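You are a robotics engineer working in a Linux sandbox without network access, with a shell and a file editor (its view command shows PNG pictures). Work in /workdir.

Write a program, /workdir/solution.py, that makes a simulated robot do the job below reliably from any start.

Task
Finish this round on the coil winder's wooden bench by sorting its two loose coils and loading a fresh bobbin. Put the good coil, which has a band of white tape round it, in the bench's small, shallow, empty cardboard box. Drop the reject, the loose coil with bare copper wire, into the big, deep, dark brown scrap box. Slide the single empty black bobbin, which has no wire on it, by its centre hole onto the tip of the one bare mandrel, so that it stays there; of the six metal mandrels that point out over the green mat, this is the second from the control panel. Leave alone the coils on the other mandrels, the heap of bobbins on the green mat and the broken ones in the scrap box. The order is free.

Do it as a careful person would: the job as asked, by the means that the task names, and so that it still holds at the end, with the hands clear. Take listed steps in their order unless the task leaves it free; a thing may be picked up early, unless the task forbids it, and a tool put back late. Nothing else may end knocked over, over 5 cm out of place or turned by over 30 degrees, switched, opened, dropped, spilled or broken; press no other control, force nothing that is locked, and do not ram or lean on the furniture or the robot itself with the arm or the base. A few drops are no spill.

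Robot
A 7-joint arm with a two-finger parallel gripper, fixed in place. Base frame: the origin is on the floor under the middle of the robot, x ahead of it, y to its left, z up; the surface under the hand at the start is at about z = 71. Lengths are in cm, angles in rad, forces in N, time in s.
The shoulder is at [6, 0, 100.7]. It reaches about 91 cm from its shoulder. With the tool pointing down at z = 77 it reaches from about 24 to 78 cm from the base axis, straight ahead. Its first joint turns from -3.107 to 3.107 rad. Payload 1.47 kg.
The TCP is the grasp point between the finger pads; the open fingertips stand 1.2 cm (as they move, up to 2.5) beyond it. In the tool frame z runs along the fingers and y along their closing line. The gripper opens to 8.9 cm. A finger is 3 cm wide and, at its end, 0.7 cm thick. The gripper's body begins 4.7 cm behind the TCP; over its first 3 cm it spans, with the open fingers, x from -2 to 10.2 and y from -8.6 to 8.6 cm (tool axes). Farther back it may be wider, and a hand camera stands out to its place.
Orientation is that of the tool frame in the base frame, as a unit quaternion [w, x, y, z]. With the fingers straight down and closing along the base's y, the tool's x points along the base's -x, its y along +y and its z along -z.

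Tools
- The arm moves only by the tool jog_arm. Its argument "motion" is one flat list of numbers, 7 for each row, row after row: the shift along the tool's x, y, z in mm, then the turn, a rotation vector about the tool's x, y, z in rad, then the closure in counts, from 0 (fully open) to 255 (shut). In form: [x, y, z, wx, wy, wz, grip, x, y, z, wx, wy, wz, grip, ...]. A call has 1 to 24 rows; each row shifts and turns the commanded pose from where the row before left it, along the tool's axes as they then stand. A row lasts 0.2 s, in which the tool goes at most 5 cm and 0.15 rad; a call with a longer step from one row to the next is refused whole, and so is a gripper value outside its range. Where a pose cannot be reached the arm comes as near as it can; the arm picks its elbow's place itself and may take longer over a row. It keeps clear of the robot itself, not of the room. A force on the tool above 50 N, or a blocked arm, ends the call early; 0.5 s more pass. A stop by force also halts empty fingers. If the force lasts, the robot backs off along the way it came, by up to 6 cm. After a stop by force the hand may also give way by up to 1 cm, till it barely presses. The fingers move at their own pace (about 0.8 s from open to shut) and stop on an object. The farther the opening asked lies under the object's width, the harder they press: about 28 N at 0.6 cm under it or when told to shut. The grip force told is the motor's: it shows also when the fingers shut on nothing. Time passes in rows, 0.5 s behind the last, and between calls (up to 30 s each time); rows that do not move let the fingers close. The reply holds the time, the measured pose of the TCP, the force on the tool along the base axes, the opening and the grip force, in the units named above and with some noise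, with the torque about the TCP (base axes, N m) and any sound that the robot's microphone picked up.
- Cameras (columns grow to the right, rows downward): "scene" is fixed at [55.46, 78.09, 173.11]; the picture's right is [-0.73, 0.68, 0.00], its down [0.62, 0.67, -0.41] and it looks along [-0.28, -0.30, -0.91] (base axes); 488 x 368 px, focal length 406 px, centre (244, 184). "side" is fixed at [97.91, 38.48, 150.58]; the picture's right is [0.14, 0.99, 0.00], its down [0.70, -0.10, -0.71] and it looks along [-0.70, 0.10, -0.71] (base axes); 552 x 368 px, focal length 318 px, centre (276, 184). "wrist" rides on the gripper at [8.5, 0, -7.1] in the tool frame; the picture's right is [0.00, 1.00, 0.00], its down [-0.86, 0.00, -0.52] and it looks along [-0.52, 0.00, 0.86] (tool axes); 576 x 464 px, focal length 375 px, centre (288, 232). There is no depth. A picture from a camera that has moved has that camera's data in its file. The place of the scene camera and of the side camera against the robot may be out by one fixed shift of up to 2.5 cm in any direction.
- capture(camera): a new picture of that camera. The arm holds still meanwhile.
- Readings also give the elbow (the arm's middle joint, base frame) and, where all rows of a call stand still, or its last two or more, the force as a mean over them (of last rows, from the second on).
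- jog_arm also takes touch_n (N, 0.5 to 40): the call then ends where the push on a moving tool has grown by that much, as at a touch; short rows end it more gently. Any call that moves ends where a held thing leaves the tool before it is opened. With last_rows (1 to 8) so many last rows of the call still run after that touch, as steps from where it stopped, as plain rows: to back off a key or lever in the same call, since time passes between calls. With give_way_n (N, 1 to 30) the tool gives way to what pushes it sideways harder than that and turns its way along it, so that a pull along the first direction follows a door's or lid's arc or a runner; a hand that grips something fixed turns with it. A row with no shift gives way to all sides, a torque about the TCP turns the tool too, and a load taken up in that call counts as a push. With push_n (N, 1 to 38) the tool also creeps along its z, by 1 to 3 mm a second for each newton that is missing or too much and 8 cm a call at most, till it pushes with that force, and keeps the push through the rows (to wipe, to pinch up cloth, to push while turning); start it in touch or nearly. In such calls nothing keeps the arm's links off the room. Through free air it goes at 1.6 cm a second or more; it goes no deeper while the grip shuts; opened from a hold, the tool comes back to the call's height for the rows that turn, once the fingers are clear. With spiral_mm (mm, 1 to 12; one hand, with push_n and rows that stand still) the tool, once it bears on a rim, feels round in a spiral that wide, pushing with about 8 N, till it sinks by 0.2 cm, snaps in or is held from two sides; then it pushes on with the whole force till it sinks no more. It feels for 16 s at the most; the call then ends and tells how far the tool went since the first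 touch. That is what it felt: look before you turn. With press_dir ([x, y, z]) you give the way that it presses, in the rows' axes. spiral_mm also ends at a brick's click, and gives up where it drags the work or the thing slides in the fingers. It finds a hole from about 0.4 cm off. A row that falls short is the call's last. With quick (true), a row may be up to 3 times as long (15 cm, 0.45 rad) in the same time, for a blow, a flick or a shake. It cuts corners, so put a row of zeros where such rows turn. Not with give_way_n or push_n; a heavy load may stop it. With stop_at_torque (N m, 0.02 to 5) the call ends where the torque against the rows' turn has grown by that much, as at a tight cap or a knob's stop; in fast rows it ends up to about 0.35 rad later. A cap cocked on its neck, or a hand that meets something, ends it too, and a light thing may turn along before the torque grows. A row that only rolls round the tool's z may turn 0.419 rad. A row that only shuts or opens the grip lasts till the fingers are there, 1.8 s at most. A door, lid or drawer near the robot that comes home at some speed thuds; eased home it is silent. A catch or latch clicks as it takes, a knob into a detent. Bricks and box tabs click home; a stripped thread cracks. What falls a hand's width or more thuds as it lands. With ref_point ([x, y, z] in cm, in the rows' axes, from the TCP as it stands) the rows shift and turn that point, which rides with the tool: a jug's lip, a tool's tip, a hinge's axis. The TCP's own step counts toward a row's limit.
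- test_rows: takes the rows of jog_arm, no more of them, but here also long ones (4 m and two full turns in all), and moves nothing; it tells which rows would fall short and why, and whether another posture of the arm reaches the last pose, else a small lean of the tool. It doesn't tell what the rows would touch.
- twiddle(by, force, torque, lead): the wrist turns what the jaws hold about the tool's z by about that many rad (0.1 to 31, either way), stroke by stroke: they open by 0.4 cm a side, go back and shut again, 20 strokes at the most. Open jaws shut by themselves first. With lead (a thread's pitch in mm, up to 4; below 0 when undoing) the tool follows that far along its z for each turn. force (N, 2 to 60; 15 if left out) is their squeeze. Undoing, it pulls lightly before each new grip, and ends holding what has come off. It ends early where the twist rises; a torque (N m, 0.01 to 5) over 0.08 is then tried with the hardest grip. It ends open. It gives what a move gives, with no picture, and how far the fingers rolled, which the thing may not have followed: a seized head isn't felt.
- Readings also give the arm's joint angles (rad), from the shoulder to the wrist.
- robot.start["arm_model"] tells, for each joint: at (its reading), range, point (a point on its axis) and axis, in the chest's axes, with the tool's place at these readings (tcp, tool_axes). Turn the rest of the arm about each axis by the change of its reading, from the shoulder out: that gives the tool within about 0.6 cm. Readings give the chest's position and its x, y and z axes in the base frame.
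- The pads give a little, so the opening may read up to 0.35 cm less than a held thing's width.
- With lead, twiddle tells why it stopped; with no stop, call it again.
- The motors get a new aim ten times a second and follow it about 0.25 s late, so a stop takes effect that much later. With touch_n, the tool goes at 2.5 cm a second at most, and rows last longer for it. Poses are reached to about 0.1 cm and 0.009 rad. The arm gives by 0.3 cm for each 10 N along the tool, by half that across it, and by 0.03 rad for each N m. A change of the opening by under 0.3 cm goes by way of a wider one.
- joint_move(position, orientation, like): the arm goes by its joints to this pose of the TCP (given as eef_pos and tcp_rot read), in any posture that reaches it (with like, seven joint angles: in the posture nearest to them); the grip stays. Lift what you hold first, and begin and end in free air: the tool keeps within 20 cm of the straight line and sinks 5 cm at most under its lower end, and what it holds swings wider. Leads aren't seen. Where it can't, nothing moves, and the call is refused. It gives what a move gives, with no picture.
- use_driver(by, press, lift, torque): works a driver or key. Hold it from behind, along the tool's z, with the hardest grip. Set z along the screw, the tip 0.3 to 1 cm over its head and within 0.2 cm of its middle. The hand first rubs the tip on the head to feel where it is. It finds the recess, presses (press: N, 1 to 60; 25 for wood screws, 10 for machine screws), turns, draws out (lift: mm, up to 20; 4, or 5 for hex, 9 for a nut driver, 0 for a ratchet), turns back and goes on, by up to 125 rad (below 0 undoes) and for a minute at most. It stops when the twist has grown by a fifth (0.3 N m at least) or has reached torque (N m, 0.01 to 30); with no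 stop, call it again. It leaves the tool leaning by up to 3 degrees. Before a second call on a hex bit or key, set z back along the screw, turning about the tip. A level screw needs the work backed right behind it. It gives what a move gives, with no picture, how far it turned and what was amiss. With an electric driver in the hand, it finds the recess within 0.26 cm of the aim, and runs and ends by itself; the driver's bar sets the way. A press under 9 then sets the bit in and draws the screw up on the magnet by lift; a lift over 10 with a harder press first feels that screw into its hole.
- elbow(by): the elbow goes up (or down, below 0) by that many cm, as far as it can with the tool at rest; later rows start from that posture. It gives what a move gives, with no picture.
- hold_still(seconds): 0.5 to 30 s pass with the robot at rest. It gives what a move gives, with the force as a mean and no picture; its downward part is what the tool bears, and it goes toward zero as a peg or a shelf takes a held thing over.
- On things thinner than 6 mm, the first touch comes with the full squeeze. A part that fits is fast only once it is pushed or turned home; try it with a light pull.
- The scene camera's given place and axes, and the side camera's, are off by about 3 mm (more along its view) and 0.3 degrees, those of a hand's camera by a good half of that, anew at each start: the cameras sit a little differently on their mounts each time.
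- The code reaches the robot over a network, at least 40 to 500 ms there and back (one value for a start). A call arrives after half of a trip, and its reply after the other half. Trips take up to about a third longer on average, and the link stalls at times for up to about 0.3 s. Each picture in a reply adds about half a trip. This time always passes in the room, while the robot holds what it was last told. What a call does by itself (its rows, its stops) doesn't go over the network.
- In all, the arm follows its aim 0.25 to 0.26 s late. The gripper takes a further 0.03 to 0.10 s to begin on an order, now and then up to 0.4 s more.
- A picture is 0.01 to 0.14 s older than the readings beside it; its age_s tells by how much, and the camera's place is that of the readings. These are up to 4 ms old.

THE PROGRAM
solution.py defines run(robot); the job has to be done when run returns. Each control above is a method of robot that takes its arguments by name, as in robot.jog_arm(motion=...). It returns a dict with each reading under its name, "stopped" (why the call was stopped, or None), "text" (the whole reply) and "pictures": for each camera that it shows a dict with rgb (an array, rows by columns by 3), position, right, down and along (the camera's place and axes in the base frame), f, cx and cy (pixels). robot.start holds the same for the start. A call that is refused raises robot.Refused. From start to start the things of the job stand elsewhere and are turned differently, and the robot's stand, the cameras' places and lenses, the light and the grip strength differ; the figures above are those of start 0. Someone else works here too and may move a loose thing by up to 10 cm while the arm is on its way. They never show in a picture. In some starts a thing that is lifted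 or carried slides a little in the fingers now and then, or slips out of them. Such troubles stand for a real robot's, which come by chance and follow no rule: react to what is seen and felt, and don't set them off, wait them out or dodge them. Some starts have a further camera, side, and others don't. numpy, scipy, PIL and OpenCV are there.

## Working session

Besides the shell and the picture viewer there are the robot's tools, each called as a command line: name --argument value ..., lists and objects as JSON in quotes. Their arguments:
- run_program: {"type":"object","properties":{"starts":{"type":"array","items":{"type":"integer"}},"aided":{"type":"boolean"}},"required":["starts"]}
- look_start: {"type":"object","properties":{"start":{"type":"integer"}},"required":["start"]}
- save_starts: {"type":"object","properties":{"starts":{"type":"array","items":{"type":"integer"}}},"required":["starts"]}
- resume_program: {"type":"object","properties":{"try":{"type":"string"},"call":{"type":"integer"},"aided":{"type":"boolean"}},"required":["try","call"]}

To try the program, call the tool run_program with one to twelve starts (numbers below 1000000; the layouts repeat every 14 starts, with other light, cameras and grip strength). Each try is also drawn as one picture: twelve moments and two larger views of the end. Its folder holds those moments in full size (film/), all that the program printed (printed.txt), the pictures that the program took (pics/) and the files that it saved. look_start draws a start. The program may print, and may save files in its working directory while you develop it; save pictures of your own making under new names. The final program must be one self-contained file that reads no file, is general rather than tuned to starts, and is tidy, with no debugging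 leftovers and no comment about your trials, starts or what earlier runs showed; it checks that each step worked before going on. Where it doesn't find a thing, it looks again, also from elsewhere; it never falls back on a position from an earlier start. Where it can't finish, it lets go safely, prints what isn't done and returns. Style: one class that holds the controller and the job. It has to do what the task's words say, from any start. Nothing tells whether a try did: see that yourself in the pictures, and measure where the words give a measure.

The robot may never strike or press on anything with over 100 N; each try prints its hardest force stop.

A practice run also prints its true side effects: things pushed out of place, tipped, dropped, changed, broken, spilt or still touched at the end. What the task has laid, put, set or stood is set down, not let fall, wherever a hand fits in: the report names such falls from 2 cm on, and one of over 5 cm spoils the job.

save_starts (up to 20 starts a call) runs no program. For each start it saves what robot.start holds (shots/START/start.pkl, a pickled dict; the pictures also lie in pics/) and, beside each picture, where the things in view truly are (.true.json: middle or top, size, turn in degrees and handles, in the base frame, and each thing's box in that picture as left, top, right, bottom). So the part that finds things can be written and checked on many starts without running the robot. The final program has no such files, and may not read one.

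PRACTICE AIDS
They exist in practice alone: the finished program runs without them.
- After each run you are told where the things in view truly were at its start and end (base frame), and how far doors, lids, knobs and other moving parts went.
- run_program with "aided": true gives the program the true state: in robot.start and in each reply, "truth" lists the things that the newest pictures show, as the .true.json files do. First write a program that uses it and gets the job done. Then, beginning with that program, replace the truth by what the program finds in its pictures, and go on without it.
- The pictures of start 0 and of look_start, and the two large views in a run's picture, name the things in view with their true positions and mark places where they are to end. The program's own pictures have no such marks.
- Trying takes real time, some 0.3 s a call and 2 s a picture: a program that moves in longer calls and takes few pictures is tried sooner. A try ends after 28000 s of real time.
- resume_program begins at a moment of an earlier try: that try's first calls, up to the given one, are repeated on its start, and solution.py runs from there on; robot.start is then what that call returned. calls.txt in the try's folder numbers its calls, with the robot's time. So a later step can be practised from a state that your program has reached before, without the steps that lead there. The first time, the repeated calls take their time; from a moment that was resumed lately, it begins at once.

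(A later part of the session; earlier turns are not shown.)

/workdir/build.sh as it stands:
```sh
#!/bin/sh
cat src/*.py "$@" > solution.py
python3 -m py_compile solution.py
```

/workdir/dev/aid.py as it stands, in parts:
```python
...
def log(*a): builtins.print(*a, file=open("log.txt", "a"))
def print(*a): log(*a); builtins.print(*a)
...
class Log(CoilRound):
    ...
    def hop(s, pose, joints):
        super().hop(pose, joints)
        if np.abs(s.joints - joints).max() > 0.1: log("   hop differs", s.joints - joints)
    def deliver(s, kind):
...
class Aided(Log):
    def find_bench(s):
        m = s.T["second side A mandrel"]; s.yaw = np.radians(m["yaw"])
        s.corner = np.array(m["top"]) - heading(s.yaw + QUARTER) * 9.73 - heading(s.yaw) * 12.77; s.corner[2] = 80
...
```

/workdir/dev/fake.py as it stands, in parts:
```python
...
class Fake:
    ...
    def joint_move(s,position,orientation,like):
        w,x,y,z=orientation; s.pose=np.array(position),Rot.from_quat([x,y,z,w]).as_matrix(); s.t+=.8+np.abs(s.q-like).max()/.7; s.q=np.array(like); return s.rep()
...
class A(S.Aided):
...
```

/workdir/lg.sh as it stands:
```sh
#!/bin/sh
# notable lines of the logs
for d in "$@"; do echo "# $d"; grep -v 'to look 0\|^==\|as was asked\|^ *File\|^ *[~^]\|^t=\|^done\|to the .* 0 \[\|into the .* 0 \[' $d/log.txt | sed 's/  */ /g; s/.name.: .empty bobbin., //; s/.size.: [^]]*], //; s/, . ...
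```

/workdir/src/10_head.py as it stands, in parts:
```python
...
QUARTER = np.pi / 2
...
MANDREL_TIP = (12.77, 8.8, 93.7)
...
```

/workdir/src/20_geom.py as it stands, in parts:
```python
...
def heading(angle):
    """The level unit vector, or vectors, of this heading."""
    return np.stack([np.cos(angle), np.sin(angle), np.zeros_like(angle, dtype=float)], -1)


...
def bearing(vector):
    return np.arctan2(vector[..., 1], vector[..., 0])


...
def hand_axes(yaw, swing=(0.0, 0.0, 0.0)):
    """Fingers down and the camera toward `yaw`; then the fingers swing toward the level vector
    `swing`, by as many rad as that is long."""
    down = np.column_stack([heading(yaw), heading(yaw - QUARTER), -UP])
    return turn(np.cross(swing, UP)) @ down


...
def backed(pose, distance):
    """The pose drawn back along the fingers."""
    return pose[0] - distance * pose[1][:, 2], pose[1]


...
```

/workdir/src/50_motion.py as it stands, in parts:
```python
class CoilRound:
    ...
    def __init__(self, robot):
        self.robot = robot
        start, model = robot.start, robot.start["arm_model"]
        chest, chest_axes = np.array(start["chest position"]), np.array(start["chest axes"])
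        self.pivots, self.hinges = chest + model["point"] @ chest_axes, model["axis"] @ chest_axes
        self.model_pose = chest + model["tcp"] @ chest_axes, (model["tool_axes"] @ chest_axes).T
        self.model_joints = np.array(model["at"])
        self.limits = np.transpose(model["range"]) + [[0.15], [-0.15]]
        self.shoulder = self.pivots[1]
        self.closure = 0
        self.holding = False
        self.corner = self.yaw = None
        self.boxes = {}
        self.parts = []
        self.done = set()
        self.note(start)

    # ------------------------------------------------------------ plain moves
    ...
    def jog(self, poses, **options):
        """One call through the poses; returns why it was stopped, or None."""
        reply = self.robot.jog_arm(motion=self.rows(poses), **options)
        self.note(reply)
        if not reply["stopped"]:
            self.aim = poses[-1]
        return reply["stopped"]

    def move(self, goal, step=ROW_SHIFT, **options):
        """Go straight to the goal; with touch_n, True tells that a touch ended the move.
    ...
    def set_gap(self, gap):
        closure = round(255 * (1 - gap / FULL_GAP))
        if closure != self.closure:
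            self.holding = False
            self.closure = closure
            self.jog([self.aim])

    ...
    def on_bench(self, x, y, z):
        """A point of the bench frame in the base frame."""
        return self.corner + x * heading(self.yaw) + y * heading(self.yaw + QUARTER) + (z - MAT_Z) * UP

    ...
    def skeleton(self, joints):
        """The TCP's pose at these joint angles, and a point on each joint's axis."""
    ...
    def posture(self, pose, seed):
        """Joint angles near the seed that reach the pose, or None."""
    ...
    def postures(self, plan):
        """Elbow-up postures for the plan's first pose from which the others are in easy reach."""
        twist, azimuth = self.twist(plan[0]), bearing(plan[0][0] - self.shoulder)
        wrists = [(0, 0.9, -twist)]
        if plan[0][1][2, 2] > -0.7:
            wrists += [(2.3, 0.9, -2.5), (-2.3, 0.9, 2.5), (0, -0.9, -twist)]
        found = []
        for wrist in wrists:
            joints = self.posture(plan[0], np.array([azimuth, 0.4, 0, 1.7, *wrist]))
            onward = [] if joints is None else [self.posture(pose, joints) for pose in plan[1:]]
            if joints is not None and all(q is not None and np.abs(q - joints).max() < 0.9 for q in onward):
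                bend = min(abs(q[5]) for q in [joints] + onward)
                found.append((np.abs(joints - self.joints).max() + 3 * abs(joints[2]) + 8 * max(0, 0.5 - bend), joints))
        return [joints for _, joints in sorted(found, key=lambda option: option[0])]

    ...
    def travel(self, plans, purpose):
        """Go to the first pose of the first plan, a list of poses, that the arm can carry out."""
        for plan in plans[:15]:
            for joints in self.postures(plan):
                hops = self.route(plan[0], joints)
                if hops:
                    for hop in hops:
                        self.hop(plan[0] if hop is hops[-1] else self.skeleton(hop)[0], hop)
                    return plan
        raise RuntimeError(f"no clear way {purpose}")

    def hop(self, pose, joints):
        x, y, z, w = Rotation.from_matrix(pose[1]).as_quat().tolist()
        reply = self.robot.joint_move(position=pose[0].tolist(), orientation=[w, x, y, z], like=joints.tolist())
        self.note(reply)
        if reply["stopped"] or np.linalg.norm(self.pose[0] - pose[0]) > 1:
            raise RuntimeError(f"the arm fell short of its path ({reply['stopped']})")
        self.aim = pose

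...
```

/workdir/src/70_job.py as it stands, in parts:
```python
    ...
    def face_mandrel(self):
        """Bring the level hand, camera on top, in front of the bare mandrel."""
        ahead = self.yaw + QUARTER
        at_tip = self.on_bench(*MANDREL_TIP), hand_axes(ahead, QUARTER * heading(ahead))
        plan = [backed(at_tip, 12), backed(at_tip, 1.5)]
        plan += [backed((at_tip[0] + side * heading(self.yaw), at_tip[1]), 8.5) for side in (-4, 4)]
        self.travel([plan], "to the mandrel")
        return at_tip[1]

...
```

run_program --starts '[108,105,113,102,120,111]' --aided true

```text
start 108: the program ran to its end; ended at 131 s after 75 calls; force stops 0; side effects: spare bobbin is still touched; picture: runs/014_start108/film.png
truly, at the start (base frame, cm): taped coil middle [52.7, 43.6, 71.9], turned 130.0 degrees; empty packing box middle [41.8, 18.0, 74.5], turned 123.0 degrees; loosely wound reject coil middle [35.6, 39.7, 71.9], turned 54.0 degrees; brown scrap box middle [34.8, 68.9, 78.0], turned 39.0 degrees; empty bobbin middle [30.7, 31.3, 71.9], turned -91.0 degrees; second side A mandrel top [58.2, 54.6, 94.1], turned -45.0 degrees
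truly, at the end (base frame, cm): taped coil middle [41.5, 18.0, 72.3], turned 101.0 degrees; empty packing box middle [41.8, 18.0, 74.5], turned 123.0 degrees; loosely wound reject coil middle [32.7, 67.3, 72.3], turned -26.0 degrees; brown scrap box middle [34.8, 68.9, 78.0], turned 39.0 degrees; empty bobbin middle [48.5, 47.7, 86.4], turned -108.0 degrees; second side A mandrel top [58.2, 54.6, 94.1], turned -45.0 degrees; tape strip middle [48.7, 51.6, 80.0], turned -41.0 degrees; tape strip length middle [50.4, 51.4, 80.0], turned to -0.1 degrees (shut 0.0, open 110.0); tape strip length middle [51.6, 50.5, 80.0], turned to -0.1 degrees (shut 0.0, open 110.0); tape strip middle [47.8, 52.7, 80.0], turned -41.0 degrees; tape strip length middle [49.5, 52.5, 80.0], turned to -0.1 degrees (shut 0.0, open 110.0); tape strip length middle [51.2, 52.3, 80.0], turned to 0.1 degrees (shut 0.0, open 110.0); tape strip length middle [52.4, 51.4, 80.0], turned to 0.1 degrees (shut 0.0, open 110.0); tape strip length middle [53.4, 50.3, 80.0], turned to 0.1 degrees (shut 0.0, open 110.0); tape strip length middle [48.5, 53.6, 80.0], turned to -0.1 degrees (shut 0.0, open 110.0); tape strip middle [46.7, 53.6, 80.0], turned -41.0 degrees
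truly, parts that move: emergency stop knob slides from 0 (shut) to 7 (open) mm: 0 at the start, 0 to 0 on the way, 0 at the end; turret clamp lever turns from 0 (shut) to 55 (open) degrees: -0 at the start, -0 to -0 on the way, -0 at the end; tape strip length turns from 0 (shut) to 110 (open) degrees: -0.1 at the start, -0.1 to -0.1 on the way, -0.1 at the end; yellow reset button slides from 0 (shut) to 4 (open) mm: -0 at the start, -0 to -0 on the way, -0 at the end; red stop button slides from 0 (shut) to 4 (open) mm: -0 at the start, -0 to -0 on the way, -0 at the end; tape strip length turns from 0 (shut) to 110 (open) degrees: 0.1 at the start, 0.1 to 0.1 on the way, 0.1 at the end; green start button slides from 0 (shut) to 4 (open) mm: -0 at the start, -0 to -0 on the way, -0 at the end; tape strip end turns from 0 (shut) to 110 (open) degrees: -0 at the start, -0 to -0 on the way, -0 at the end
empty bobbin: it found no way there; nothing moved
CRASH SystemError: holding
t=129 calls=60 pics=15

start 105: the program ran to its end; ended at 103 s after 72 calls; force stops 0; side effects: spare bobbin is still touched; picture: runs/014_start105/film.png
truly, at the start (base frame, cm): taped coil middle [42.6, 57.8, 71.9], turned 20.0 degrees; empty packing box middle [53.6, 40.0, 74.5], turned 108.0 degrees; loosely wound reject coil middle [22.1, 56.1, 71.9], turned -170.0 degrees; brown scrap box middle [7.2, 66.7, 78.0], turned -1.0 degrees; empty bobbin middle [36.3, 52.1, 71.9], turned 168.0 degrees; second side A mandrel top [37.6, 74.8, 94.1], turned 0.0 degrees
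truly, at the end (base frame, cm): taped coil middle [53.6, 40.0, 72.3], turned 85.0 degrees; empty packing box middle [53.6, 40.0, 74.5], turned 108.0 degrees; loosely wound reject coil middle [5.7, 66.5, 72.3], turned 134.0 degrees; brown scrap box middle [7.2, 66.7, 78.0], turned -1.0 degrees; empty bobbin middle [46.5, 66.6, 88.5], turned -147.0 degrees; second side A mandrel top [37.6, 74.8, 94.1], turned 0.0 degrees; tape strip middle [44.6, 65.8, 80.0], turned 3.0 degrees; tape strip length middle [46.1, 66.9, 80.0], turned to -0.1 degrees (shut 0.0, open 110.0); tape strip length middle [44.6, 67.0, 80.0], turned to -0.1 degrees (shut 0.0, open 110.0); tape strip middle [43.2, 66.0, 80.0], turned 3.0 degrees; tape strip length middle [44.5, 68.2, 80.0], turned to 0.1 degrees (shut 0.0, open 110.0); tape strip length middle [43.2, 67.2, 80.0], turned to -0.1 degrees (shut 0.0, open 110.0); tape strip middle [49.1, 65.9, 80.0], turned 4.0 degrees; tape strip middle [41.8, 65.6, 80.0], turned 3.0 degrees; tape strip length middle [43.1, 68.4, 80.0], turned to 0.1 degrees (shut 0.0, open 110.0); tape strip length middle [41.8, 66.8, 80.0], turned to -0.1 degrees (shut 0.0, open 110.0)
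truly, parts that move: tape strip length turns from 0 (shut) to 110 (open) degrees: -0.1 at the start, -0.1 to -0.1 on the way, -0.1 at the end; tape strip length turns from 0 (shut) to 110 (open) degrees: -0.1 at the start, -0.1 to -0.1 on the way, -0.1 at the end; tape strip length turns from 0 (shut) to 110 (open) degrees: -0.1 at the start, -0.1 to -0.1 on the way, -0.1 at the end; tape strip length turns from 0 (shut) to 110 (open) degrees: -0.1 at the start, -0.1 to -0.1 on the way, -0.1 at the end; tape strip length turns from 0 (shut) to 110 (open) degrees: -0.1 at the start, -0.1 to -0.1 on the way, -0.1 at the end; tape strip length turns from 0 (shut) to 110 (open) degrees: -0.1 at the start, -0.1 to -0.1 on the way, -0.1 at the end; emergency stop knob slides from 0 (shut) to 7 (open) mm: 0 at the start, 0 to 0 on the way, 0 at the end; yellow reset button slides from 0 (shut) to 4 (open) mm: -0 at the start, -0 to -0 on the way, -0 at the end
empty bobbin: it found no way there; nothing moved
CRASH SystemError: holding
t=102 calls=57 pics=15

start 113: the program ran to its end; ended at 155 s after 111 calls; force stops 0; side effects: none; picture: runs/014_start113/film.png
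truly, at the start (base frame, cm): taped coil middle [41.1, 49.0, 71.9], turned -30.0 degrees; empty packing box middle [60.3, 36.4, 74.5], turned -128.0 degrees; loosely wound reject coil middle [30.2, 43.3, 71.9], turned 140.0 degrees; brown scrap box middle [3.8, 57.6, 78.0], turned 70.0 degrees; empty bobbin middle [34.8, 27.7, 71.9], turned -7.0 degrees; second side A mandrel top [37.6, 74.8, 94.1], turned 0.0 degrees
truly, at the end (base frame, cm): taped coil middle [60.3, 36.5, 72.3], turned -105.0 degrees; empty packing box middle [60.3, 36.4, 74.5], turned -128.0 degrees; loosely wound reject coil middle [5.6, 57.0, 72.3], turned -133.0 degrees; brown scrap box middle [3.8, 57.6, 78.0], turned 70.0 degrees; empty bobbin middle [37.6, 74.9, 93.7], turned 0.0 degrees; second side A mandrel top [37.6, 74.8, 94.1], turned 0.0 degrees; wound coil middle [47.6, 74.8, 93.7], turned 0.0 degrees; wound coil middle [27.6, 74.8, 93.7], turned 0.0 degrees; tape strip length middle [37.1, 69.5, 80.0], turned to -0.0 degrees (shut 0.0, open 110.0); tape strip length middle [35.7, 69.6, 80.0], turned to 0.0 degrees (shut 0.0, open 110.0); tape strip length middle [40.1, 69.4, 80.0], turned to 0.0 degrees (shut 0.0, open 110.0); tape strip length middle [38.5, 70.5, 80.0], turned to -0.0 degrees (shut 0.0, open 110.0); tape strip length middle [37.1, 70.7, 80.0], turned to 0.0 degrees (shut 0.0, open 110.0); tape strip length middle [34.1, 69.4, 80.0], turned to -0.0 degrees (shut 0.0, open 110.0); tape strip length middle [35.6, 70.8, 80.0], turned to 0.0 degrees (shut 0.0, open 110.0); tape strip length middle [40.0, 70.6, 80.0], turned to -0.0 degrees (shut 0.0, open 110.0)
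truly, parts that move: emergency stop knob slides from 0 (shut) to 7 (open) mm: 0 at the start, 0 to 0 on the way, 0 at the end; yellow reset button slides from 0 (shut) to 4 (open) mm: -0 at the start, -0 to -0 on the way, -0 at the end; turret clamp lever turns from 0 (shut) to 55 (open) degrees: -0 at the start, -0 to -0 on the way, -0 at the end; red stop button slides from 0 (shut) to 4 (open) mm: -0 at the start, -0 to -0 on the way, -0 at the end; green start button slides from 0 (shut) to 4 (open) mm: -0 at the start, -0 to -0 on the way, -0 at the end; tape strip length turns from 0 (shut) to 110 (open) degrees: -0.1 at the start, -0.1 to -0.1 on the way, -0.1 at the end; tape strip length turns from 0 (shut) to 110 (open) degrees: -0.1 at the start, -0.1 to -0.1 on the way, -0.1 at the end; tape strip length turns from 0 (shut) to 110 (open) degrees: -0.1 at the start, -0.1 to -0.1 on the way, -0.1 at the end
done {'reject coil', 'empty bobbin', 'good coil'}
t=155 calls=93 pics=19

start 102: the program ran to its end; ended at 152 s after 110 calls; force stops 0; side effects: none; picture: runs/014_start102/film.png
truly, at the start (base frame, cm): taped coil middle [37.2, 49.7, 71.9], turned -76.0 degrees; empty packing box middle [64.1, 40.0, 74.5], turned -105.0 degrees; loosely wound reject coil middle [20.8, 44.9, 71.9], turned -80.0 degrees; brown scrap box middle [5.7, 65.1, 78.0], turned 18.0 degrees; empty bobbin middle [31.9, 36.2, 71.9], turned 51.0 degrees; second side A mandrel top [32.6, 79.8, 94.1], turned 0.0 degrees
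truly, at the end (base frame, cm): taped coil middle [65.7, 41.2, 72.3], turned -128.0 degrees; empty packing box middle [64.1, 40.1, 74.5], turned -105.0 degrees; loosely wound reject coil middle [6.2, 63.1, 72.3], turned -3.0 degrees; brown scrap box middle [5.7, 65.1, 78.0], turned 18.0 degrees; empty bobbin middle [32.6, 79.9, 93.7], turned -91.0 degrees; second side A mandrel top [32.6, 79.8, 94.1], turned 0.0 degrees; wound coil middle [22.6, 79.8, 93.7], turned 0.0 degrees; wound coil middle [42.6, 79.8, 93.7], turned 0.0 degrees; tape strip length middle [33.5, 75.5, 80.0], turned to -0.0 degrees (shut 0.0, open 110.0); tape strip length middle [32.1, 75.7, 80.0], turned to 0.0 degrees (shut 0.0, open 110.0); tape strip length middle [30.6, 75.8, 80.0], turned to 0.0 degrees (shut 0.0, open 110.0); tape strip length middle [35.0, 75.6, 80.0], turned to -0.0 degrees (shut 0.0, open 110.0); tape strip length middle [29.0, 75.6, 80.0], turned to 0.0 degrees (shut 0.0, open 110.0); tape strip length middle [33.4, 76.7, 80.0], turned to 0.0 degrees (shut 0.0, open 110.0); tape strip end middle [33.2, 77.5, 80.3], turned to 61.6 degrees (shut 0.0, open 110.0); tape strip length middle [31.9, 76.9, 80.0], turned to -0.0 degrees (shut 0.0, open 110.0)
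truly, parts that move: tape strip length turns from 0 (shut) to 110 (open) degrees: -0.1 at the start, -0.1 to -0.1 on the way, -0.1 at the end; tape strip length turns from 0 (shut) to 110 (open) degrees: -0.1 at the start, -0.1 to -0.1 on the way, -0.1 at the end; tape strip length turns from 0 (shut) to 110 (open) degrees: -0.1 at the start, -0.1 to -0.1 on the way, -0.1 at the end; emergency stop knob slides from 0 (shut) to 7 (open) mm: 0 at the start, 0 to 0 on the way, 0 at the end; yellow reset button slides from 0 (shut) to 4 (open) mm: -0 at the start, -0 to -0 on the way, -0 at the end; turret clamp lever turns from 0 (shut) to 55 (open) degrees: -0 at the start, -0 to -0 on the way, -0 at the end; red stop button slides from 0 (shut) to 4 (open) mm: -0 at the start, -0 to -0 on the way, -0 at the end; green start button slides from 0 (shut) to 4 (open) mm: -0 at the start, -0 to -0 on the way, -0 at the end
done {'reject coil', 'good coil', 'empty bobbin'}
t=152 calls=92 pics=19

start 120: the program ran to its end; ended at 111 s after 75 calls; force stops 0; side effects: spare bobbin is still touched; picture: runs/014_start120/film.png
truly, at the start (base frame, cm): taped coil middle [42.2, -37.4, 71.9], turned 56.0 degrees; empty packing box middle [28.8, -73.1, 74.5], turned 14.0 degrees; loosely wound reject coil middle [30.2, -14.8, 71.9], turned -170.0 degrees; brown scrap box middle [50.9, -6.2, 78.0], turned -76.0 degrees; empty bobbin middle [26.9, -31.2, 71.9], turned 131.0 degrees; second side A mandrel top [69.8, -32.6, 94.1], turned -90.0 degrees
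truly, at the end (base frame, cm): taped coil middle [29.4, -75.5, 72.3], turned 30.0 degrees; empty packing box middle [28.8, -73.0, 74.5], turned 15.0 degrees; loosely wound reject coil middle [49.0, -6.8, 72.3], turned -99.0 degrees; brown scrap box middle [50.9, -6.2, 78.0], turned -76.0 degrees; empty bobbin middle [54.5, -42.8, 87.5], turned 169.0 degrees; second side A mandrel top [69.8, -32.6, 94.1], turned -90.0 degrees; tape strip middle [60.7, -41.2, 80.0], turned -87.0 degrees; tape strip middle [60.9, -42.7, 80.0], turned -86.0 degrees; tape strip middle [60.9, -44.1, 80.0], turned -86.0 degrees; tape strip middle [60.8, -39.7, 80.0], turned -87.0 degrees; tape strip middle [60.8, -45.6, 80.0], turned -86.0 degrees; tape strip middle [61.0, -38.3, 80.0], turned -87.0 degrees; tape strip length middle [61.9, -41.1, 80.0], turned to -0.1 degrees (shut 0.0, open 110.0); tape strip middle [60.6, -47.0, 80.0], turned -86.0 degrees; tape strip length middle [62.1, -42.6, 80.0], turned to -0.1 degrees (shut 0.0, open 110.0); tape strip length middle [62.1, -44.1, 80.0], turned to -0.1 degrees (shut 0.0, open 110.0)
truly, parts that move: tape strip length turns from 0 (shut) to 110 (open) degrees: -0.1 at the start, -0.1 to -0.1 on the way, -0.1 at the end; tape strip length turns from 0 (shut) to 110 (open) degrees: -0.1 at the start, -0.1 to -0.1 on the way, -0.1 at the end; tape strip length turns from 0 (shut) to 110 (open) degrees: -0.1 at the start, -0.1 to -0.1 on the way, -0.1 at the end; emergency stop knob slides from 0 (shut) to 7 (open) mm: 0 at the start, 0 to 0 on the way, 0 at the end; yellow reset button slides from 0 (shut) to 4 (open) mm: -0 at the start, -0 to -0 on the way, -0 at the end; turret clamp lever turns from 0 (shut) to 55 (open) degrees: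 -0 at the start, -0 to -0 on the way, -0 at the end; red stop button slides from 0 (shut) to 4 (open) mm: -0 at the start, -0 to -0 on the way, -0 at the end; green start button slides from 0 (shut) to 4 (open) mm: -0 at the start, -0 to -0 on the way, -0 at the end
empty bobbin: it found no way there; nothing moved
CRASH SystemError: holding
t=110 calls=60 pics=15

start 111: the program ran to its end; ended at 122 s after 77 calls; force stops 0; side effects: spare bobbin is still touched; picture: runs/014_start111/film.png
truly, at the start (base frame, cm): taped coil middle [34.8, 41.3, 71.9], turned 136.0 degrees; empty packing box middle [50.6, 34.0, 74.5], turned 7.0 degrees; loosely wound reject coil middle [12.6, 35.6, 71.9], turned 23.0 degrees; brown scrap box middle [6.4, 55.6, 78.0], turned -105.0 degrees; empty bobbin middle [26.2, 32.3, 71.9], turned 40.0 degrees; second side A mandrel top [32.6, 74.8, 94.1], turned 0.0 degrees; wound coil middle [22.6, 74.8, 93.7], turned 0.0 degrees; emergency stop knob middle [-5.5, 76.0, 94.6], slid to 0.0 (shut 0.0, open 0.7); turret clamp lever middle [13.0, 77.2, 91.4], turned to -0.0 degrees (shut 0.0, open 55.0); yellow reset button middle [-1.3, 78.0, 93.5], slid to -0.0 (shut 0.0, open 0.4); red stop button middle [2.9, 79.1, 93.3], slid to -0.0 (shut 0.0, open 0.4); green start button middle [7.5, 80.4, 93.1], slid to -0.0 (shut 0.0, open 0.4); tape strip middle [23.7, 65.7, 80.0], turned 4.0 degrees; broken bobbin middle [9.0, 48.7, 72.3], turned -29.0 degrees; tape strip length middle [23.6, 66.9, 80.0], turned to -0.1 degrees (shut 0.0, open 110.0); tape strip middle [25.1, 65.9, 80.0], turned 4.0 degrees
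truly, at the end (base frame, cm): taped coil middle [50.6, 34.0, 72.3], turned 120.0 degrees; empty packing box middle [50.6, 34.0, 74.5], turned 7.0 degrees; loosely wound reject coil middle [4.4, 56.1, 72.3], turned 52.0 degrees; brown scrap box middle [6.4, 55.6, 78.0], turned -105.0 degrees; empty bobbin middle [37.9, 56.0, 84.5], turned 117.0 degrees; second side A mandrel top [32.6, 74.8, 94.1], turned 0.0 degrees; tape strip middle [36.8, 65.6, 80.0], turned 3.0 degrees; tape strip middle [35.2, 65.8, 80.0], turned 3.0 degrees; tape strip middle [38.2, 66.0, 80.0], turned 3.0 degrees; tape strip middle [39.6, 65.8, 80.0], turned 3.0 degrees; tape strip middle [33.8, 65.7, 80.0], turned 3.0 degrees; tape strip middle [41.1, 65.7, 80.0], turned 3.0 degrees; tape strip length middle [36.8, 66.8, 80.0], turned to -0.1 degrees (shut 0.0, open 110.0); tape strip middle [32.4, 65.9, 80.0], turned 4.0 degrees; tape strip middle [42.7, 65.9, 80.0], turned 4.0 degrees; tape strip length middle [39.6, 67.0, 80.0], turned to -0.1 degrees (shut 0.0, open 110.0)
truly, parts that move: emergency stop knob slides from 0 (shut) to 7 (open) mm: 0 at the start, 0 to 0 on the way, 0 at the end; turret clamp lever turns from 0 (shut) to 55 (open) degrees: -0 at the start, -0 to -0 on the way, -0 at the end; yellow reset button slides from 0 (shut) to 4 (open) mm: -0 at the start, -0 to -0 on the way, -0 at the end; red stop button slides from 0 (shut) to 4 (open) mm: -0 at the start, -0 to -0 on the way, -0 at the end; green start button slides from 0 (shut) to 4 (open) mm: -0 at the start, -0 to -0 on the way, -0 at the end; tape strip length turns from 0 (shut) to 110 (open) degrees: -0.1 at the start, -0.1 to -0.1 on the way, -0.1 at the end; tape strip length turns from 0 (shut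) to 110 (open) degrees: -0.1 at the start, -0.1 to -0.1 on the way, -0.1 at the end; tape strip length turns from 0 (shut) to 110 (open) degrees: -0.1 at the start, -0.1 to -0.1 on the way, -0.1 at the end
empty bobbin: it found no way there; nothing moved
CRASH SystemError: holding
t=121 calls=62 pics=15
```

```bash
cd /workdir; ./lg.sh runs/014_*
```

```text
# runs/014_start102
 [stop 38.3] stopped in row 2: the force on the tool changed by as much a [65.41, 41.04, 74.26] 2.57
 [stop 75.5] stopped in row 17: the force on the tool changed by as much [6.29, 63.16, 74.02] 2.54
 hop differs [-0.03 -0. 0.06 0.01 0.14 0.01 -0.15]
 hop differs [-0.85 0.69 1.43 0.29 0.32 0.66 -1.67]
 held [0.03 0. 1.65] {'centre': [32.6, 73.6, 93.9], 'yaw': -145.0, 'tilt': 90
 press [-0.03 -1.21 0.03] push 14.0 [2.4 2.7 2. ] [ 0.47 1.72 1.51 1.44 -0.35 -0.36 -1.35]
 depth 0.78 90
 press [-0.18 -0.3 -0.05] push 26.6 [-0.1 -2.2 0.8] [ 0.45 1.71 1.49 1.47 -0.38 -0.38 -1.32]
 depth 1.98 91
# runs/014_start105
 [stop 45.1] stopped in row 3: the force on the tool changed by as much a [53.55, 40.01, 74.02] 2.58
 [stop 79.4] stopped in row 16: the force on the tool changed by as much [5.58, 66.72, 75.08] 2.36
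empty bobbin: it found no way there; nothing moved
Traceback (most recent call last):
Refused: it found no way there; nothing moved

During handling of the above exception, another exception occurred:

Traceback (most recent call last):
SystemError: holding

CRASH SystemError: holding
# runs/014_start108
 hop differs [-0.11 -0. 0.1 0. 0.02 -0.01 -0.02]
 hop differs [-0.1 -0. 0.1 -0. 0. 0. -0. ]
 hop differs [ 0.11 0. -0.11 -0. -0.01 0. 0.01]
 [stop 61.2] stopped in row 3: the force on the tool changed by as much a [41.89, 18.06, 74.9] 2.59
empty bobbin: it found no way there; nothing moved
Traceback (most recent call last):
Refused: it found no way there; nothing moved

During handling of the above exception, another exception occurred:

Traceback (most recent call last):
SystemError: holding

CRASH SystemError: holding
# runs/014_start111
 hop differs [-0.19 -0. 0.18 0. 0.02 -0.01 -0.02]
 [stop 52.0] stopped in row 3: the force on the tool changed by as much a [50.63, 33.97, 74.05] 2.37
 hop differs [-0.15 0. 0.15 0. -0. 0. 0. ]
empty bobbin: it found no way there; nothing moved
Traceback (most recent call last):
Refused: it found no way there; nothing moved

During handling of the above exception, another exception occurred:

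Traceback (most recent call last):
SystemError: holding

CRASH SystemError: holding
# runs/014_start113
 [stop 40.9] stopped in row 3: the force on the tool changed by as much a [60.23, 36.47, 74.09] 2.57
 [stop 75.1] stopped in row 17: the force on the tool changed by as much [5.61, 56.9, 74.05] 2.55
 hop differs [ 0.16 -0. -0.16 0. -0. -0. 0. ]
 hop differs [-0.9 0.69 1.38 0.33 0.31 0.82 -1.58]
 held [-0.04 0. 1.73] {'centre': [37.5, 68.6, 93.7], 'yaw': 0.0, 'tilt': 90
 press [ 0.01 -1.16 -0.02] push 13.5 [-0.6 -3.2 -0.5] [ 0.27 1.72 1.46 1.57 -0.53 -0.3 -1.18]
 depth 0.78 90
 press [-0.01 -0.22 0. ] push 25.4 [ 1.4 -2.9 -0.6] [ 0.25 1.71 1.44 1.59 -0.54 -0.31 -1.16]
 depth 1.98 90
# runs/014_start120
 hop differs [ 0.12 -0. -0.12 0. 0.02 -0. -0.01]
 [stop 48.3] stopped in row 2: the force on the tool changed by as much a [29.0, -74.45, 74.48] 2.56
 [stop 86.7] stopped in row 17: the force on the tool changed by as much [48.96, -6.62, 74.07] 2.56
empty bobbin: it found no way there; nothing moved
Traceback (most recent call last):
Refused: it found no way there; nothing moved

During handling of the above exception, another exception occurred:

Traceback (most recent call last):
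SystemError: holding

CRASH SystemError: holding
```

```bash
cd /workdir; python3 - <<'E'
s=open('src/50_motion.py').read()
s=s.replace("""        self.shoulder = self.pivots[1]
""","""        self.limits[0, 5] = -0.3  # bent back farther, the wrist comes too near the forearm
        self.shoulder = self.pivots[1]
""")
a=s.index("        wrists = [(0, 0.9"); b=s.index("        return [joints for _, joints in sorted(found")
s=s[:a]+'''        seeds = [(azimuth, 0.4, 0, 1.7, 0, 0.9, -twist)]
        if plan[0][1][2, 2] > -0.7:
            seeds += [(azimuth - 0.7 * swivel, 0.7, swivel, 1.7, 2.3 * side, 0.9, -2.4 * side)
                      for swivel in (0, 0.4, -0.4, 0.8, -0.8) for side in (1, -1)]
        found = []
        for seed in seeds:
            joints = self.posture(plan[0], np.array(seed))
            if joints is None:
                continue
            along = [joints] + [self.posture(pose, joints) for pose in plan[1:]]
            if all(other is not None and np.abs(other - joints).max() < 0.9 for other in along):
                bend, roll = np.min(along, axis=0)[5], np.abs(along)[:, [4, 6]].max()
                cost = 0.3 * np.abs(joints - self.joints).max() + abs(joints[2])
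                found.append((cost + 5 * max(0, 0.5 - bend) + 5 * max(0, roll - 2.6), joints))
'''+s[b:]
a=s.index("                if hops:"); b=s.index('        raise RuntimeError(f"no clear way {purpose}")')
s=s[:a]+'''                if hops and all(self.hop(plan[0] if hop is hops[-1] else self.skeleton(hop)[0], hop) for hop in hops):
                    return plan
'''+s[b:]
s=s.replace("""        x, y, z, w = Rotation.from_matrix(pose[1]).as_quat().tolist()
        reply = self.robot.joint_move(position=pose[0].tolist(), orientation=[w, x, y, z], like=joints.tolist())
""","""        \"\"\"One short joint move; False if the arm refuses it or takes another posture.\"\"\"
        x, y, z, w = Rotation.from_matrix(pose[1]).as_quat().tolist()
        try:
            reply = self.robot.joint_move(position=pose[0].tolist(), orientation=[w, x, y, z], like=joints.tolist())
        except self.robot.Refused:
            return False
""")
s=s.replace("""        self.aim = pose

""","""        self.aim = pose
        return np.abs(self.joints - joints).max() < 0.4

""")
open('src/50_motion.py','w').write(s)
s=open('dev/aid.py').read()
s=s.replace("""        super().hop(pose, joints)
        if np.abs(s.joints - joints).max() > 0.1: log("   hop differs", s.joints - joints)""","""        ok = super().hop(pose, joints)
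        if not ok: log("   hop failed", joints, s.joints)
        return ok""")
open('dev/aid.py','w').write(s)
E
sed -i "s/|^t=/|^ *self\\\\|^ *return\\\\|^ *raise\\\\|^ *s\\\\.\\\\|^ *plan =\\\\|^ *super\\\\|stop.*force on the tool changed\\\\|^t=/" lg.sh
./build.sh dev/aid.py; python3 dev/fake.py 1 2 8 10 13 2>&1 | grep  'mandrel\|cpu' | sed 's/  */ /g' | cut -c1-150
```

```text
1 t=145 calls=89 cpu 16
 to the mandrel 0 [16.77 0.3 93.7 ] tw 0.5 lean 1.57 room 5.8 [ 1.27 0.58 -0.4 1.96 2.47 1.18 -2.58]
2 t=153 calls=92 cpu 13
 to the mandrel 0 [16.77 0.3 93.7 ] tw 0.7 lean 1.57 room 5.8 [-0.55 0.49 -0.4 2.12 2.23 1.36 -2.58]
8 t=158 calls=96 cpu 10
 to the mandrel 0 [16.77 0.3 93.7 ] tw 0.6 lean 1.57 room 5.8 [-0.08 0.5 -0.8 2.28 2.38 1.46 -2.55]
empty bobbin: no clear way to the mandrel
 self.load_mandrel()
 File "/workdir/solution.py", line 534, in load_mandrel
 level = self.face_mandrel()
 File "/workdir/solution.py", line 514, in face_mandrel
 self.travel([plan], "to the mandrel")
RuntimeError: no clear way to the mandrel
 t=time.process_time(); a=A(Fake(n)); a.run(); print(n,'t=%.0f calls=%d cpu %.0f'%(a.clock,a.calls,time.process_time()-t))
```

```bash
cd /workdir; cat > /tmp/a.py <<'E'
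import sys; sys.path.insert(0,'dev')
from fake import *
np.set_printoptions(precision=2, suppress=True, linewidth=200)
for n in (10,1,8):
  a=A(Fake(n)); a.find_bench()
  ahead=a.yaw+S.QUARTER; at=a.on_bench(*S.MANDREL_TIP),S.hand_axes(ahead,S.QUARTER*S.heading(ahead))
  az=S.bearing(at[0]-a.shoulder)
  for sw in (0,-.6,-1,-1.4,.6,1,1.4):
    for q5,q6,q7 in ((2.3,.9,-2.4),(-2.3,.9,2.4),(0,-.2,-sw)):
        j=a.posture(S.backed(at,12),np.array([az-.7*sw,.7,sw,1.7,q5,q6,q7]))
        if j is not None and (n==10 or abs(j[4])<2.6):
            k=a.posture(S.backed(at,1.5),j); print(n,sw,j,k,'elbow z %.0f'%a.skeleton(j)[1][3][2])
E
python3 /tmp/a.py | sed 's/  */ /g' | head -32
```

```text
1 0 [ 0.92 0.55 -0. 1.94 2.37 1.06 -2.7 ] [ 1.04 0.79 -0. 1.51 2.42 0.87 -2.63] elbow z 123
1 -0.6 [ 1.45 0.63 -0.6 1.97 2.52 1.25 -2.51] [ 1.49 0.89 -0.6 1.55 2.64 1.07 -2.37] elbow z 122
1 -0.6 [-0.07 1.88 1.52 1.6 -2.6 -0.05 0.72] [ 0.37 1.79 1.52 1.06 -2.44 -0.19 0.69] elbow z 92
1 0.6 [ 0.4 0.65 0.6 1.9 2.25 0.85 -2.89] [ 0.62 0.9 0.6 1.46 2.23 0.64 -2.87] elbow z 121
1 1 [ 0.37 0.66 0.63 1.9 2.24 0.84 -2.9 ] [ 0.6 0.92 0.63 1.45 2.22 0.62 -2.89] elbow z 121
1 1.4 [ 0.37 0.66 0.64 1.9 2.24 0.83 -2.9 ] [ 0.6 0.92 0.64 1.45 2.22 0.62 -2.89] elbow z 121
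8 0 [-0.84 0.37 -0. 2.24 2.22 1.23 -2.72] [-0.67 0.55 -0. 1.93 2.35 1.07 -2.69] elbow z 126
8 0 [-2.03 1.87 1.37 1.98 -2.22 -0.06 0.29] [-1.65 1.88 1.5 1.6 -2.45 -0.06 0.57] elbow z 91
8 0 [-2.05 1.7 1.37 2.32 -0.44 -0.3 -1.36] None elbow z 96
8 -0.6 [-0.27 0.43 -0.6 2.27 2.33 1.39 -2.61] [-0.14 0.64 -0.6 1.96 2.5 1.26 -2.5 ] elbow z 126
8 -0.6 [-2.03 1.87 1.37 1.98 -2.23 -0.06 0.3 ] [-1.65 1.88 1.5 1.6 -2.45 -0.06 0.57] elbow z 91
8 -0.6 [-2.04 1.69 1.36 2.32 -0.48 -0.3 -1.31] None elbow z 96
8 -1 [ 0.1 0.62 -1. 2.29 2.47 1.56 -2.46] [ 0.19 0.87 -1. 1.99 2.69 1.42 -2.28] elbow z 123
8 -1 [-2.04 1.69 1.35 2.31 -0.51 -0.3 -1.28] None elbow z 96
8 -1.4 [-2.04 1.68 1.34 2.31 -0.54 -0.3 -1.26] None elbow z 96
8 0.6 [-1.41 0.44 0.6 2.22 2.13 1.05 -2.84] [-1.19 0.65 0.6 1.89 2.22 0.85 -2.87] elbow z 125
8 0.6 [-2.03 1.87 1.37 1.97 -2.25 -0.06 0.33] [-1.65 1.88 1.5 1.6 -2.46 -0.07 0.58] elbow z 91
8 0.6 [-2.05 1.71 1.38 2.33 -0.37 -0.3 -1.42] None elbow z 96
8 1 [-1.64 0.54 0.86 2.2 2.08 0.93 -2.9 ] [-1.26 0.69 0.68 1.89 2.2 0.81 -2.9 ] elbow z 124
8 1 [-2.03 1.86 1.38 1.97 -2.28 -0.07 0.36] [-1.65 1.88 1.5 1.6 -2.45 -0.06 0.57] elbow z 91
8 1 [-2.05 1.71 1.4 2.34 -0.3 -0.3 -1.49] None elbow z 96
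8 1.4 [-1.65 0.55 0.86 2.2 2.08 0.93 -2.9 ] [-1.26 0.69 0.68 1.89 2.2 0.81 -2.9 ] elbow z 124
8 1.4 [-2.05 1.73 1.43 2.34 -0.17 -0.3 -1.61] None elbow z 95
```

```bash
cd /workdir; cat > /tmp/t.py <<'E'

def run(robot):
    s = Aided(robot); s.find_bench(); s.set_gap(2.5)
    def hop(q):
        pose = s.skeleton(np.array(q))[0]; ok = s.hop(pose, np.array(q)); log(ok, np.array(q), s.joints, s.pose[0]); return ok
    hop([0.8, 0.2, 0, 1.9, 0, 0.9, 0])
    for q7 in (0, 1.57):
        for q6 in np.arange(0.3, -1.6, -0.15):
            if not hop([0.8, 0.35, 0, 2.1, 0, q6, q7]): break
        hop([0.8, 0.35, 0, 2.1, 0, 0.3, q7])
    hop([0.8, 0.4, 0, 2.0, 0, 0.5, 0])
    ahead = s.yaw + QUARTER
    at = s.on_bench(*MANDREL_TIP), hand_axes(ahead, QUARTER * heading(ahead))
    for goal in ((backed(at, 14)[0], hand_axes(ahead, 0.8 * heading(ahead))), (backed(at, 14)[0], hand_axes(ahead, 1.2 * heading(ahead))), backed(at, 14), backed(at, 6), backed(at, 3.5)):
        try: s.move(goal)
        except RuntimeError as e: log(e)
        log(s.joints, s.pose[0] - goal[0])
E
./build.sh dev/aid.py /tmp/t.py
```

```text
(no output)
```

run_program --starts '[10]' --aided true

```text
start 10: the program ran to its end; ended at 52 s after 36 calls; force stops 0; side effects: none; picture: runs/015_start10/film.png
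truly, at the start (base frame, cm): taped coil middle [52.7, 43.6, 71.9], turned 130.0 degrees; empty packing box middle [41.8, 18.0, 74.5], turned 123.0 degrees; loosely wound reject coil middle [35.6, 39.7, 71.9], turned 54.0 degrees; brown scrap box middle [34.8, 68.9, 78.0], turned 39.0 degrees; empty bobbin middle [30.7, 31.3, 71.9], turned -91.0 degrees; second side A mandrel top [58.2, 54.6, 94.1], turned -45.0 degrees; wound coil middle [51.2, 61.7, 93.7], turned -45.0 degrees; tape strip middle [45.5, 54.5, 80.0], turned -41.0 degrees; tape strip middle [46.7, 53.6, 80.0], turned -41.0 degrees; tape strip length middle [46.3, 55.4, 80.0], turned to -0.1 degrees (shut 0.0, open 110.0); tape strip middle [47.8, 52.7, 80.0], turned -41.0 degrees; tape strip length middle [47.5, 54.5, 80.0], turned to -0.1 degrees (shut 0.0, open 110.0); tape strip middle [48.7, 51.6, 80.0], turned -41.0 degrees; tape strip middle [49.6, 50.5, 80.0], turned -41.0 degrees; tape strip length middle [47.1, 56.3, 80.0], turned to 0.1 degrees (shut 0.0, open 110.0); tape strip length middle [48.5, 53.6, 80.0], turned to -0.1 degrees (shut 0.0, open 110.0)
truly, at the end (base frame, cm): taped coil middle [52.7, 43.6, 71.9], turned 130.0 degrees; empty packing box middle [41.8, 18.0, 74.5], turned 123.0 degrees; loosely wound reject coil middle [35.6, 39.7, 71.9], turned 54.0 degrees; brown scrap box middle [34.8, 68.9, 78.0], turned 39.0 degrees; empty bobbin middle [30.7, 31.3, 71.9], turned -91.0 degrees; second side A mandrel top [58.2, 54.6, 94.1], turned -45.0 degrees; wound coil middle [51.2, 61.7, 93.7], turned -45.0 degrees; wound coil middle [65.3, 47.5, 93.7], turned -45.0 degrees; wound coil middle [72.4, 40.5, 93.7], turned -45.0 degrees; turret clamp lever middle [46.0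, 70.1, 91.4], turned to -0.0 degrees (shut 0.0, open 55.0); empty bobbin middle [73.3, 50.9, 80.9], turned -102.0 degrees; empty bobbin middle [73.9, 55.4, 81.2], turned -175.0 degrees; empty bobbin middle [75.6, 51.0, 83.1], turned 91.0 degrees; empty bobbin middle [74.6, 53.3, 81.2], turned 178.0 degrees; empty bobbin middle [73.0, 62.5, 83.1], turned 159.0 degrees; turret handle middle [78.4, 51.2, 97.3], turned to 0.0 degrees (shut 0.0, open 180.0)
truly, parts that move: tape strip length turns from 0 (shut) to 110 (open) degrees: -0.1 at the start, -0.1 to -0.1 on the way, -0.1 at the end; tape strip length turns from 0 (shut) to 110 (open) degrees: -0.1 at the start, -0.1 to -0.1 on the way, -0.1 at the end; tape strip length turns from 0 (shut) to 110 (open) degrees: 0.1 at the start, 0.1 to 0.1 on the way, 0.1 at the end; tape strip length turns from 0 (shut) to 110 (open) degrees: -0.1 at the start, -0.1 to -0.1 on the way, -0.1 at the end; tape strip length turns from 0 (shut) to 110 (open) degrees: -0.1 at the start, -0.1 to -0.1 on the way, -0.1 at the end; tape strip length turns from 0 (shut) to 110 (open) degrees: -0.1 at the start, -0.1 to -0.1 on the way, -0.1 at the end; tape strip length turns from 0 (shut) to 110 (open) degrees: -0.1 at the start, -0.1 to -0.1 on the way, -0.1 at the end; tape strip length turns from 0 (shut) to 110 (open) degrees: -0.1 at the start, -0.1 to -0.1 on the way, -0.1 at the end
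```

```bash
cd /workdir; sed 's/  */ /g' runs/015_start10/log.txt | cut -c1-140
```

```text
True [0.8 0.2 0. 1.9 0. 0.9 0. ] [ 0.84 0.2 -0.04 1.9 0.01 0.9 -0.01] [44.63 39.72 94.36]
True [0.8 0.35 0. 2.1 0. 0.3 0. ] [ 0.82 0.35 -0.02 2.1 0.02 0.3 -0.02] [47.21 42.49 85.07]
True [0.8 0.35 0. 2.1 0. 0.15 0. ] [ 0.81 0.35 -0.01 2.1 0.03 0.16 -0.02] [49.29 44.49 87.84]
True [0.8 0.35 0. 2.1 0. 0. 0. ] [ 0.8 0.35 0. 2.1 0.03 0. -0.03] [50.82 46.19 90.83]
True [ 0.8 0.35 0. 2.1 0. -0.15 0. ] [ 0.82 0.35 -0.01 2.1 0.03 -0.15 -0.02] [52.12 47.54 94.17]
True [ 0.8 0.35 0. 2.1 0. -0.3 0. ] [ 0.79 0.35 0.01 2.1 0.02 -0.3 -0.02] [53.03 48.51 97.9 ]
True [ 0.8 0.35 0. 2.1 0. -0.45 0. ] [ 0.78 0.35 0.02 2.1 0.02 -0.45 -0.02] [ 53.62 49.06 101.56]
True [ 0.8 0.35 0. 2.1 0. -0.6 0. ] [ 0.79 0.35 0.02 2.1 0.02 -0.59 -0.02] [ 53.74 49.2 105.46]
True [ 0.8 0.35 0. 2.1 0. -0.75 0. ] [ 0.78 0.35 0.03 2.1 0.01 -0.74 -0.02] [ 53.5 48.96 109.29]
True [ 0.8 0.35 0. 2.1 0. -0.9 0. ] [ 0.78 0.35 0.03 2.1 0.01 -0.91 -0.02] [ 52.84 48.29 113.07]
True [ 0.8 0.35 0. 2.1 0. -1.05 0. ] [ 0.77 0.35 0.04 2.1 0.01 -1.05 -0.02] [ 51.84 47.21 116.62]
True [ 0.8 0.35 0. 2.1 0. -1.2 0. ] [ 0.77 0.35 0.04 2.1 0. -1.2 -0.02] [ 50.42 45.74 119.97]
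True [ 0.8 0.35 0. 2.1 0. -1.35 0. ] [ 0.76 0.35 0.04 2.1 0. -1.35 -0.02] [ 48.67 43.98 122.97]
True [ 0.8 0.35 0. 2.1 0. -1.5 0. ] [ 0.76 0.35 0.04 2.1 -0. -1.5 -0.02] [ 46.71 41.89 125.52]
True [0.8 0.35 0. 2.1 0. 0.3 0. ] [ 0.8 0.35 -0. 2.1 0.02 0.3 -0.01] [47.23 42.48 85.09]
True [0.8 0.35 0. 2.1 0. 0.3 1.57] [ 0.82 0.35 -0.02 2.1 0.03 0.3 1.54] [47.26 42.47 85.12]
True [0.8 0.35 0. 2.1 0. 0.15 1.57] [ 0.83 0.35 -0.02 2.1 0.03 0.16 1.54] [49.17 44.51 87.79]
True [0.8 0.35 0. 2.1 0. 0. 1.57] [ 0.83 0.35 -0.03 2.1 0.04 0.01 1.54] [50.9 46.16 90.84]
True [ 0.8 0.35 0. 2.1 0. -0.15 1.57] [ 0.81 0.35 0.01 2.1 0.05 -0.15 1.52] [52.15 47.57 94.16]
True [ 0.8 0.35 0. 2.1 0. -0.3 1.57] [ 0.79 0.35 0.02 2.1 0.05 -0.29 1.52] [53.02 48.58 97.91]
True [ 0.8 0.35 0. 2.1 0. -0.45 1.57] [ 0.76 0.35 0.05 2.1 0.04 -0.44 1.52] [ 53.61 49.09 101.61]
True [ 0.8 0.35 0. 2.1 0. -0.6 1.57] [ 0.8 0.35 -0. 2.1 0. -0.59 1.57] [ 53.79 49.2 105.53]
True [ 0.8 0.35 0. 2.1 0. -0.75 1.57] [ 0.8 0.35 0.01 2.1 0.01 -0.75 1.56] [ 53.52 48.95 109.31]
True [ 0.8 0.35 0. 2.1 0. -0.9 1.57] [ 0.79 0.35 0.01 2.1 0.01 -0.9 1.56] [ 52.86 48.27 113.08]
True [ 0.8 0.35 0. 2.1 0. -1.05 1.57] [ 0.78 0.35 0.02 2.1 0. -1.04 1.56] [ 51.83 47.25 116.7 ]
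True [ 0.8 0.35 0. 2.1 0. -1.2 1.57] [ 0.78 0.35 0.03 2.1 0. -1.2 1.56] [ 50.47 45.8 120.01]
True [ 0.8 0.35 0. 2.1 0. -1.35 1.57] [ 0.77 0.35 0.04 2.1 0. -1.35 1.56] [ 48.68 44.02 122.98]
True [ 0.8 0.35 0. 2.1 0. -1.5 1.57] [ 0.77 0.35 0.04 2.1 -0. -1.5 1.55] [ 46.67 41.92 125.51]
True [0.8 0.35 0. 2.1 0. 0.3 1.57] [ 0.83 0.35 -0.03 2.1 0.02 0.3 1.56] [47.28 42.48 85.1 ]
True [0.8 0.4 0. 2. 0. 0.5 0. ] [ 0.78 0.4 0.02 2. -0.01 0.5 0.01] [46.62 41.92 83.45]
[ 0.98 0.2 -0.19 2.3 -0.13 -0.16 0.16] [-0.04 -0.03 -0.02]
[ 1.09 0.42 -0.29 2.4 -0.01 -0.87 0.13] [ 0.06 -0.02 0.02]
[ 1.06 0.75 -0.26 2.27 0.08 -1.42 0.17] [ 0.04 0.05 -0.06]
[ 1.02 0.87 -0.25 1.96 0.07 -1.24 0.16] [ 0.01 -0.05 -0.16]
[ 1.01 0.92 -0.24 1.85 0.08 -1.17 0.16] [-0.01 0.12 0.17]
```

```bash
cd /workdir; python3 - <<'E'
s=open('src/50_motion.py').read()
s=s.replace("""        self.limits[0, 5] = -0.3  # bent back farther, the wrist comes too near the forearm
""","")
a=s.index("            joints = self.posture(plan[0], np.array(seed))"); b=s.index("        return [joints for _, joints in sorted(found")
s=s[:a]+'''            along = [self.posture(plan[0], np.array(seed))]
            for pose in plan[1:]:
                along.append(None if along[-1] is None else self.posture(pose, along[-1]))
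            if along[-1] is not None and along[0][5] > -0.5 and np.abs(np.diff(along, axis=0)).max(initial=0) < 1:
                joints, bend, roll = along[0], np.min(along, axis=0)[5], np.abs(along)[:, [4, 6]].max()
                cost = 0.3 * np.abs(joints - self.joints).max() + abs(joints[2])
                if abs(joints[2]) < 1:
                    found.append((cost + 5 * max(0, 0.5 - bend) + 5 * max(0, roll - 2.6), joints))
'''+s[b:]
s=s.replace("""        self.done = set()
""","""        self.done = set()
        self.way_out = []
""")
s=s.replace("""        \"\"\"Go to the first pose of the first plan, a list of poses, that the arm can carry out.\"\"\"
""","""        \"\"\"Go to the first pose of the first plan, a list of poses, that the arm can carry out.\"\"\"
        self.back_out()
""")
s=s.replace("""    def hop(self""","""    def back_out(self):
        \"\"\"Leave a tight place the way the hand came.\"\"\"
        while self.way_out:
            self.move(self.way_out.pop())

    def hop(self""")
open('src/50_motion.py','w').write(s)
s=open('src/70_job.py').read()
a=s.index("        plan = [backed(at_tip, 12)"); b=s.index("        return at_tip[1]")
s=s[:a]+'''        work = [backed((at_tip[0] + side * heading(self.yaw), at_tip[1]), distance)
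                for side, distance in ((0, 12), (-4, 8.5), (4, 8.5), (0, 1.5))]
        tilting = [(work[0][0], hand_axes(ahead, tilt * heading(ahead))) for tilt in (0.8, 1.2)]
        plan = self.travel([work, tilting + work], "to the mandrel")
        self.way_out = [plan[0], work[0]]
        self.move(work[0])
'''+s[b:]
open('src/70_job.py','w').write(s)
E
./build.sh dev/aid.py; python3 dev/fake.py 1 8 10 2>&1 | grep  'mandrel\|cpu' | sed 's/  */ /g' | cut -c1-150
```

```text
1 t=146 calls=90 cpu 13
 to the mandrel 0 [12.77 7.3 93.7 ] tw 0.4 lean 1.57 room 2.7 [ 1.27 0.58 -0.4 1.96 2.47 1.18 -2.58]
8 t=159 calls=97 cpu 12
 to the mandrel 0 [12.77 7.3 93.7 ] tw 0.5 lean 1.57 room 2.7 [-0.08 0.5 -0.8 2.28 2.38 1.46 -2.55]
10 t=154 calls=92 cpu 11
 to the mandrel 1 [12.77 7.3 93.7 ] tw -0.0 lean 1.57 room 2.7 [ 0.98 0.26 -0.1 2.21 0.39 -0.13 -0.3 ]
```

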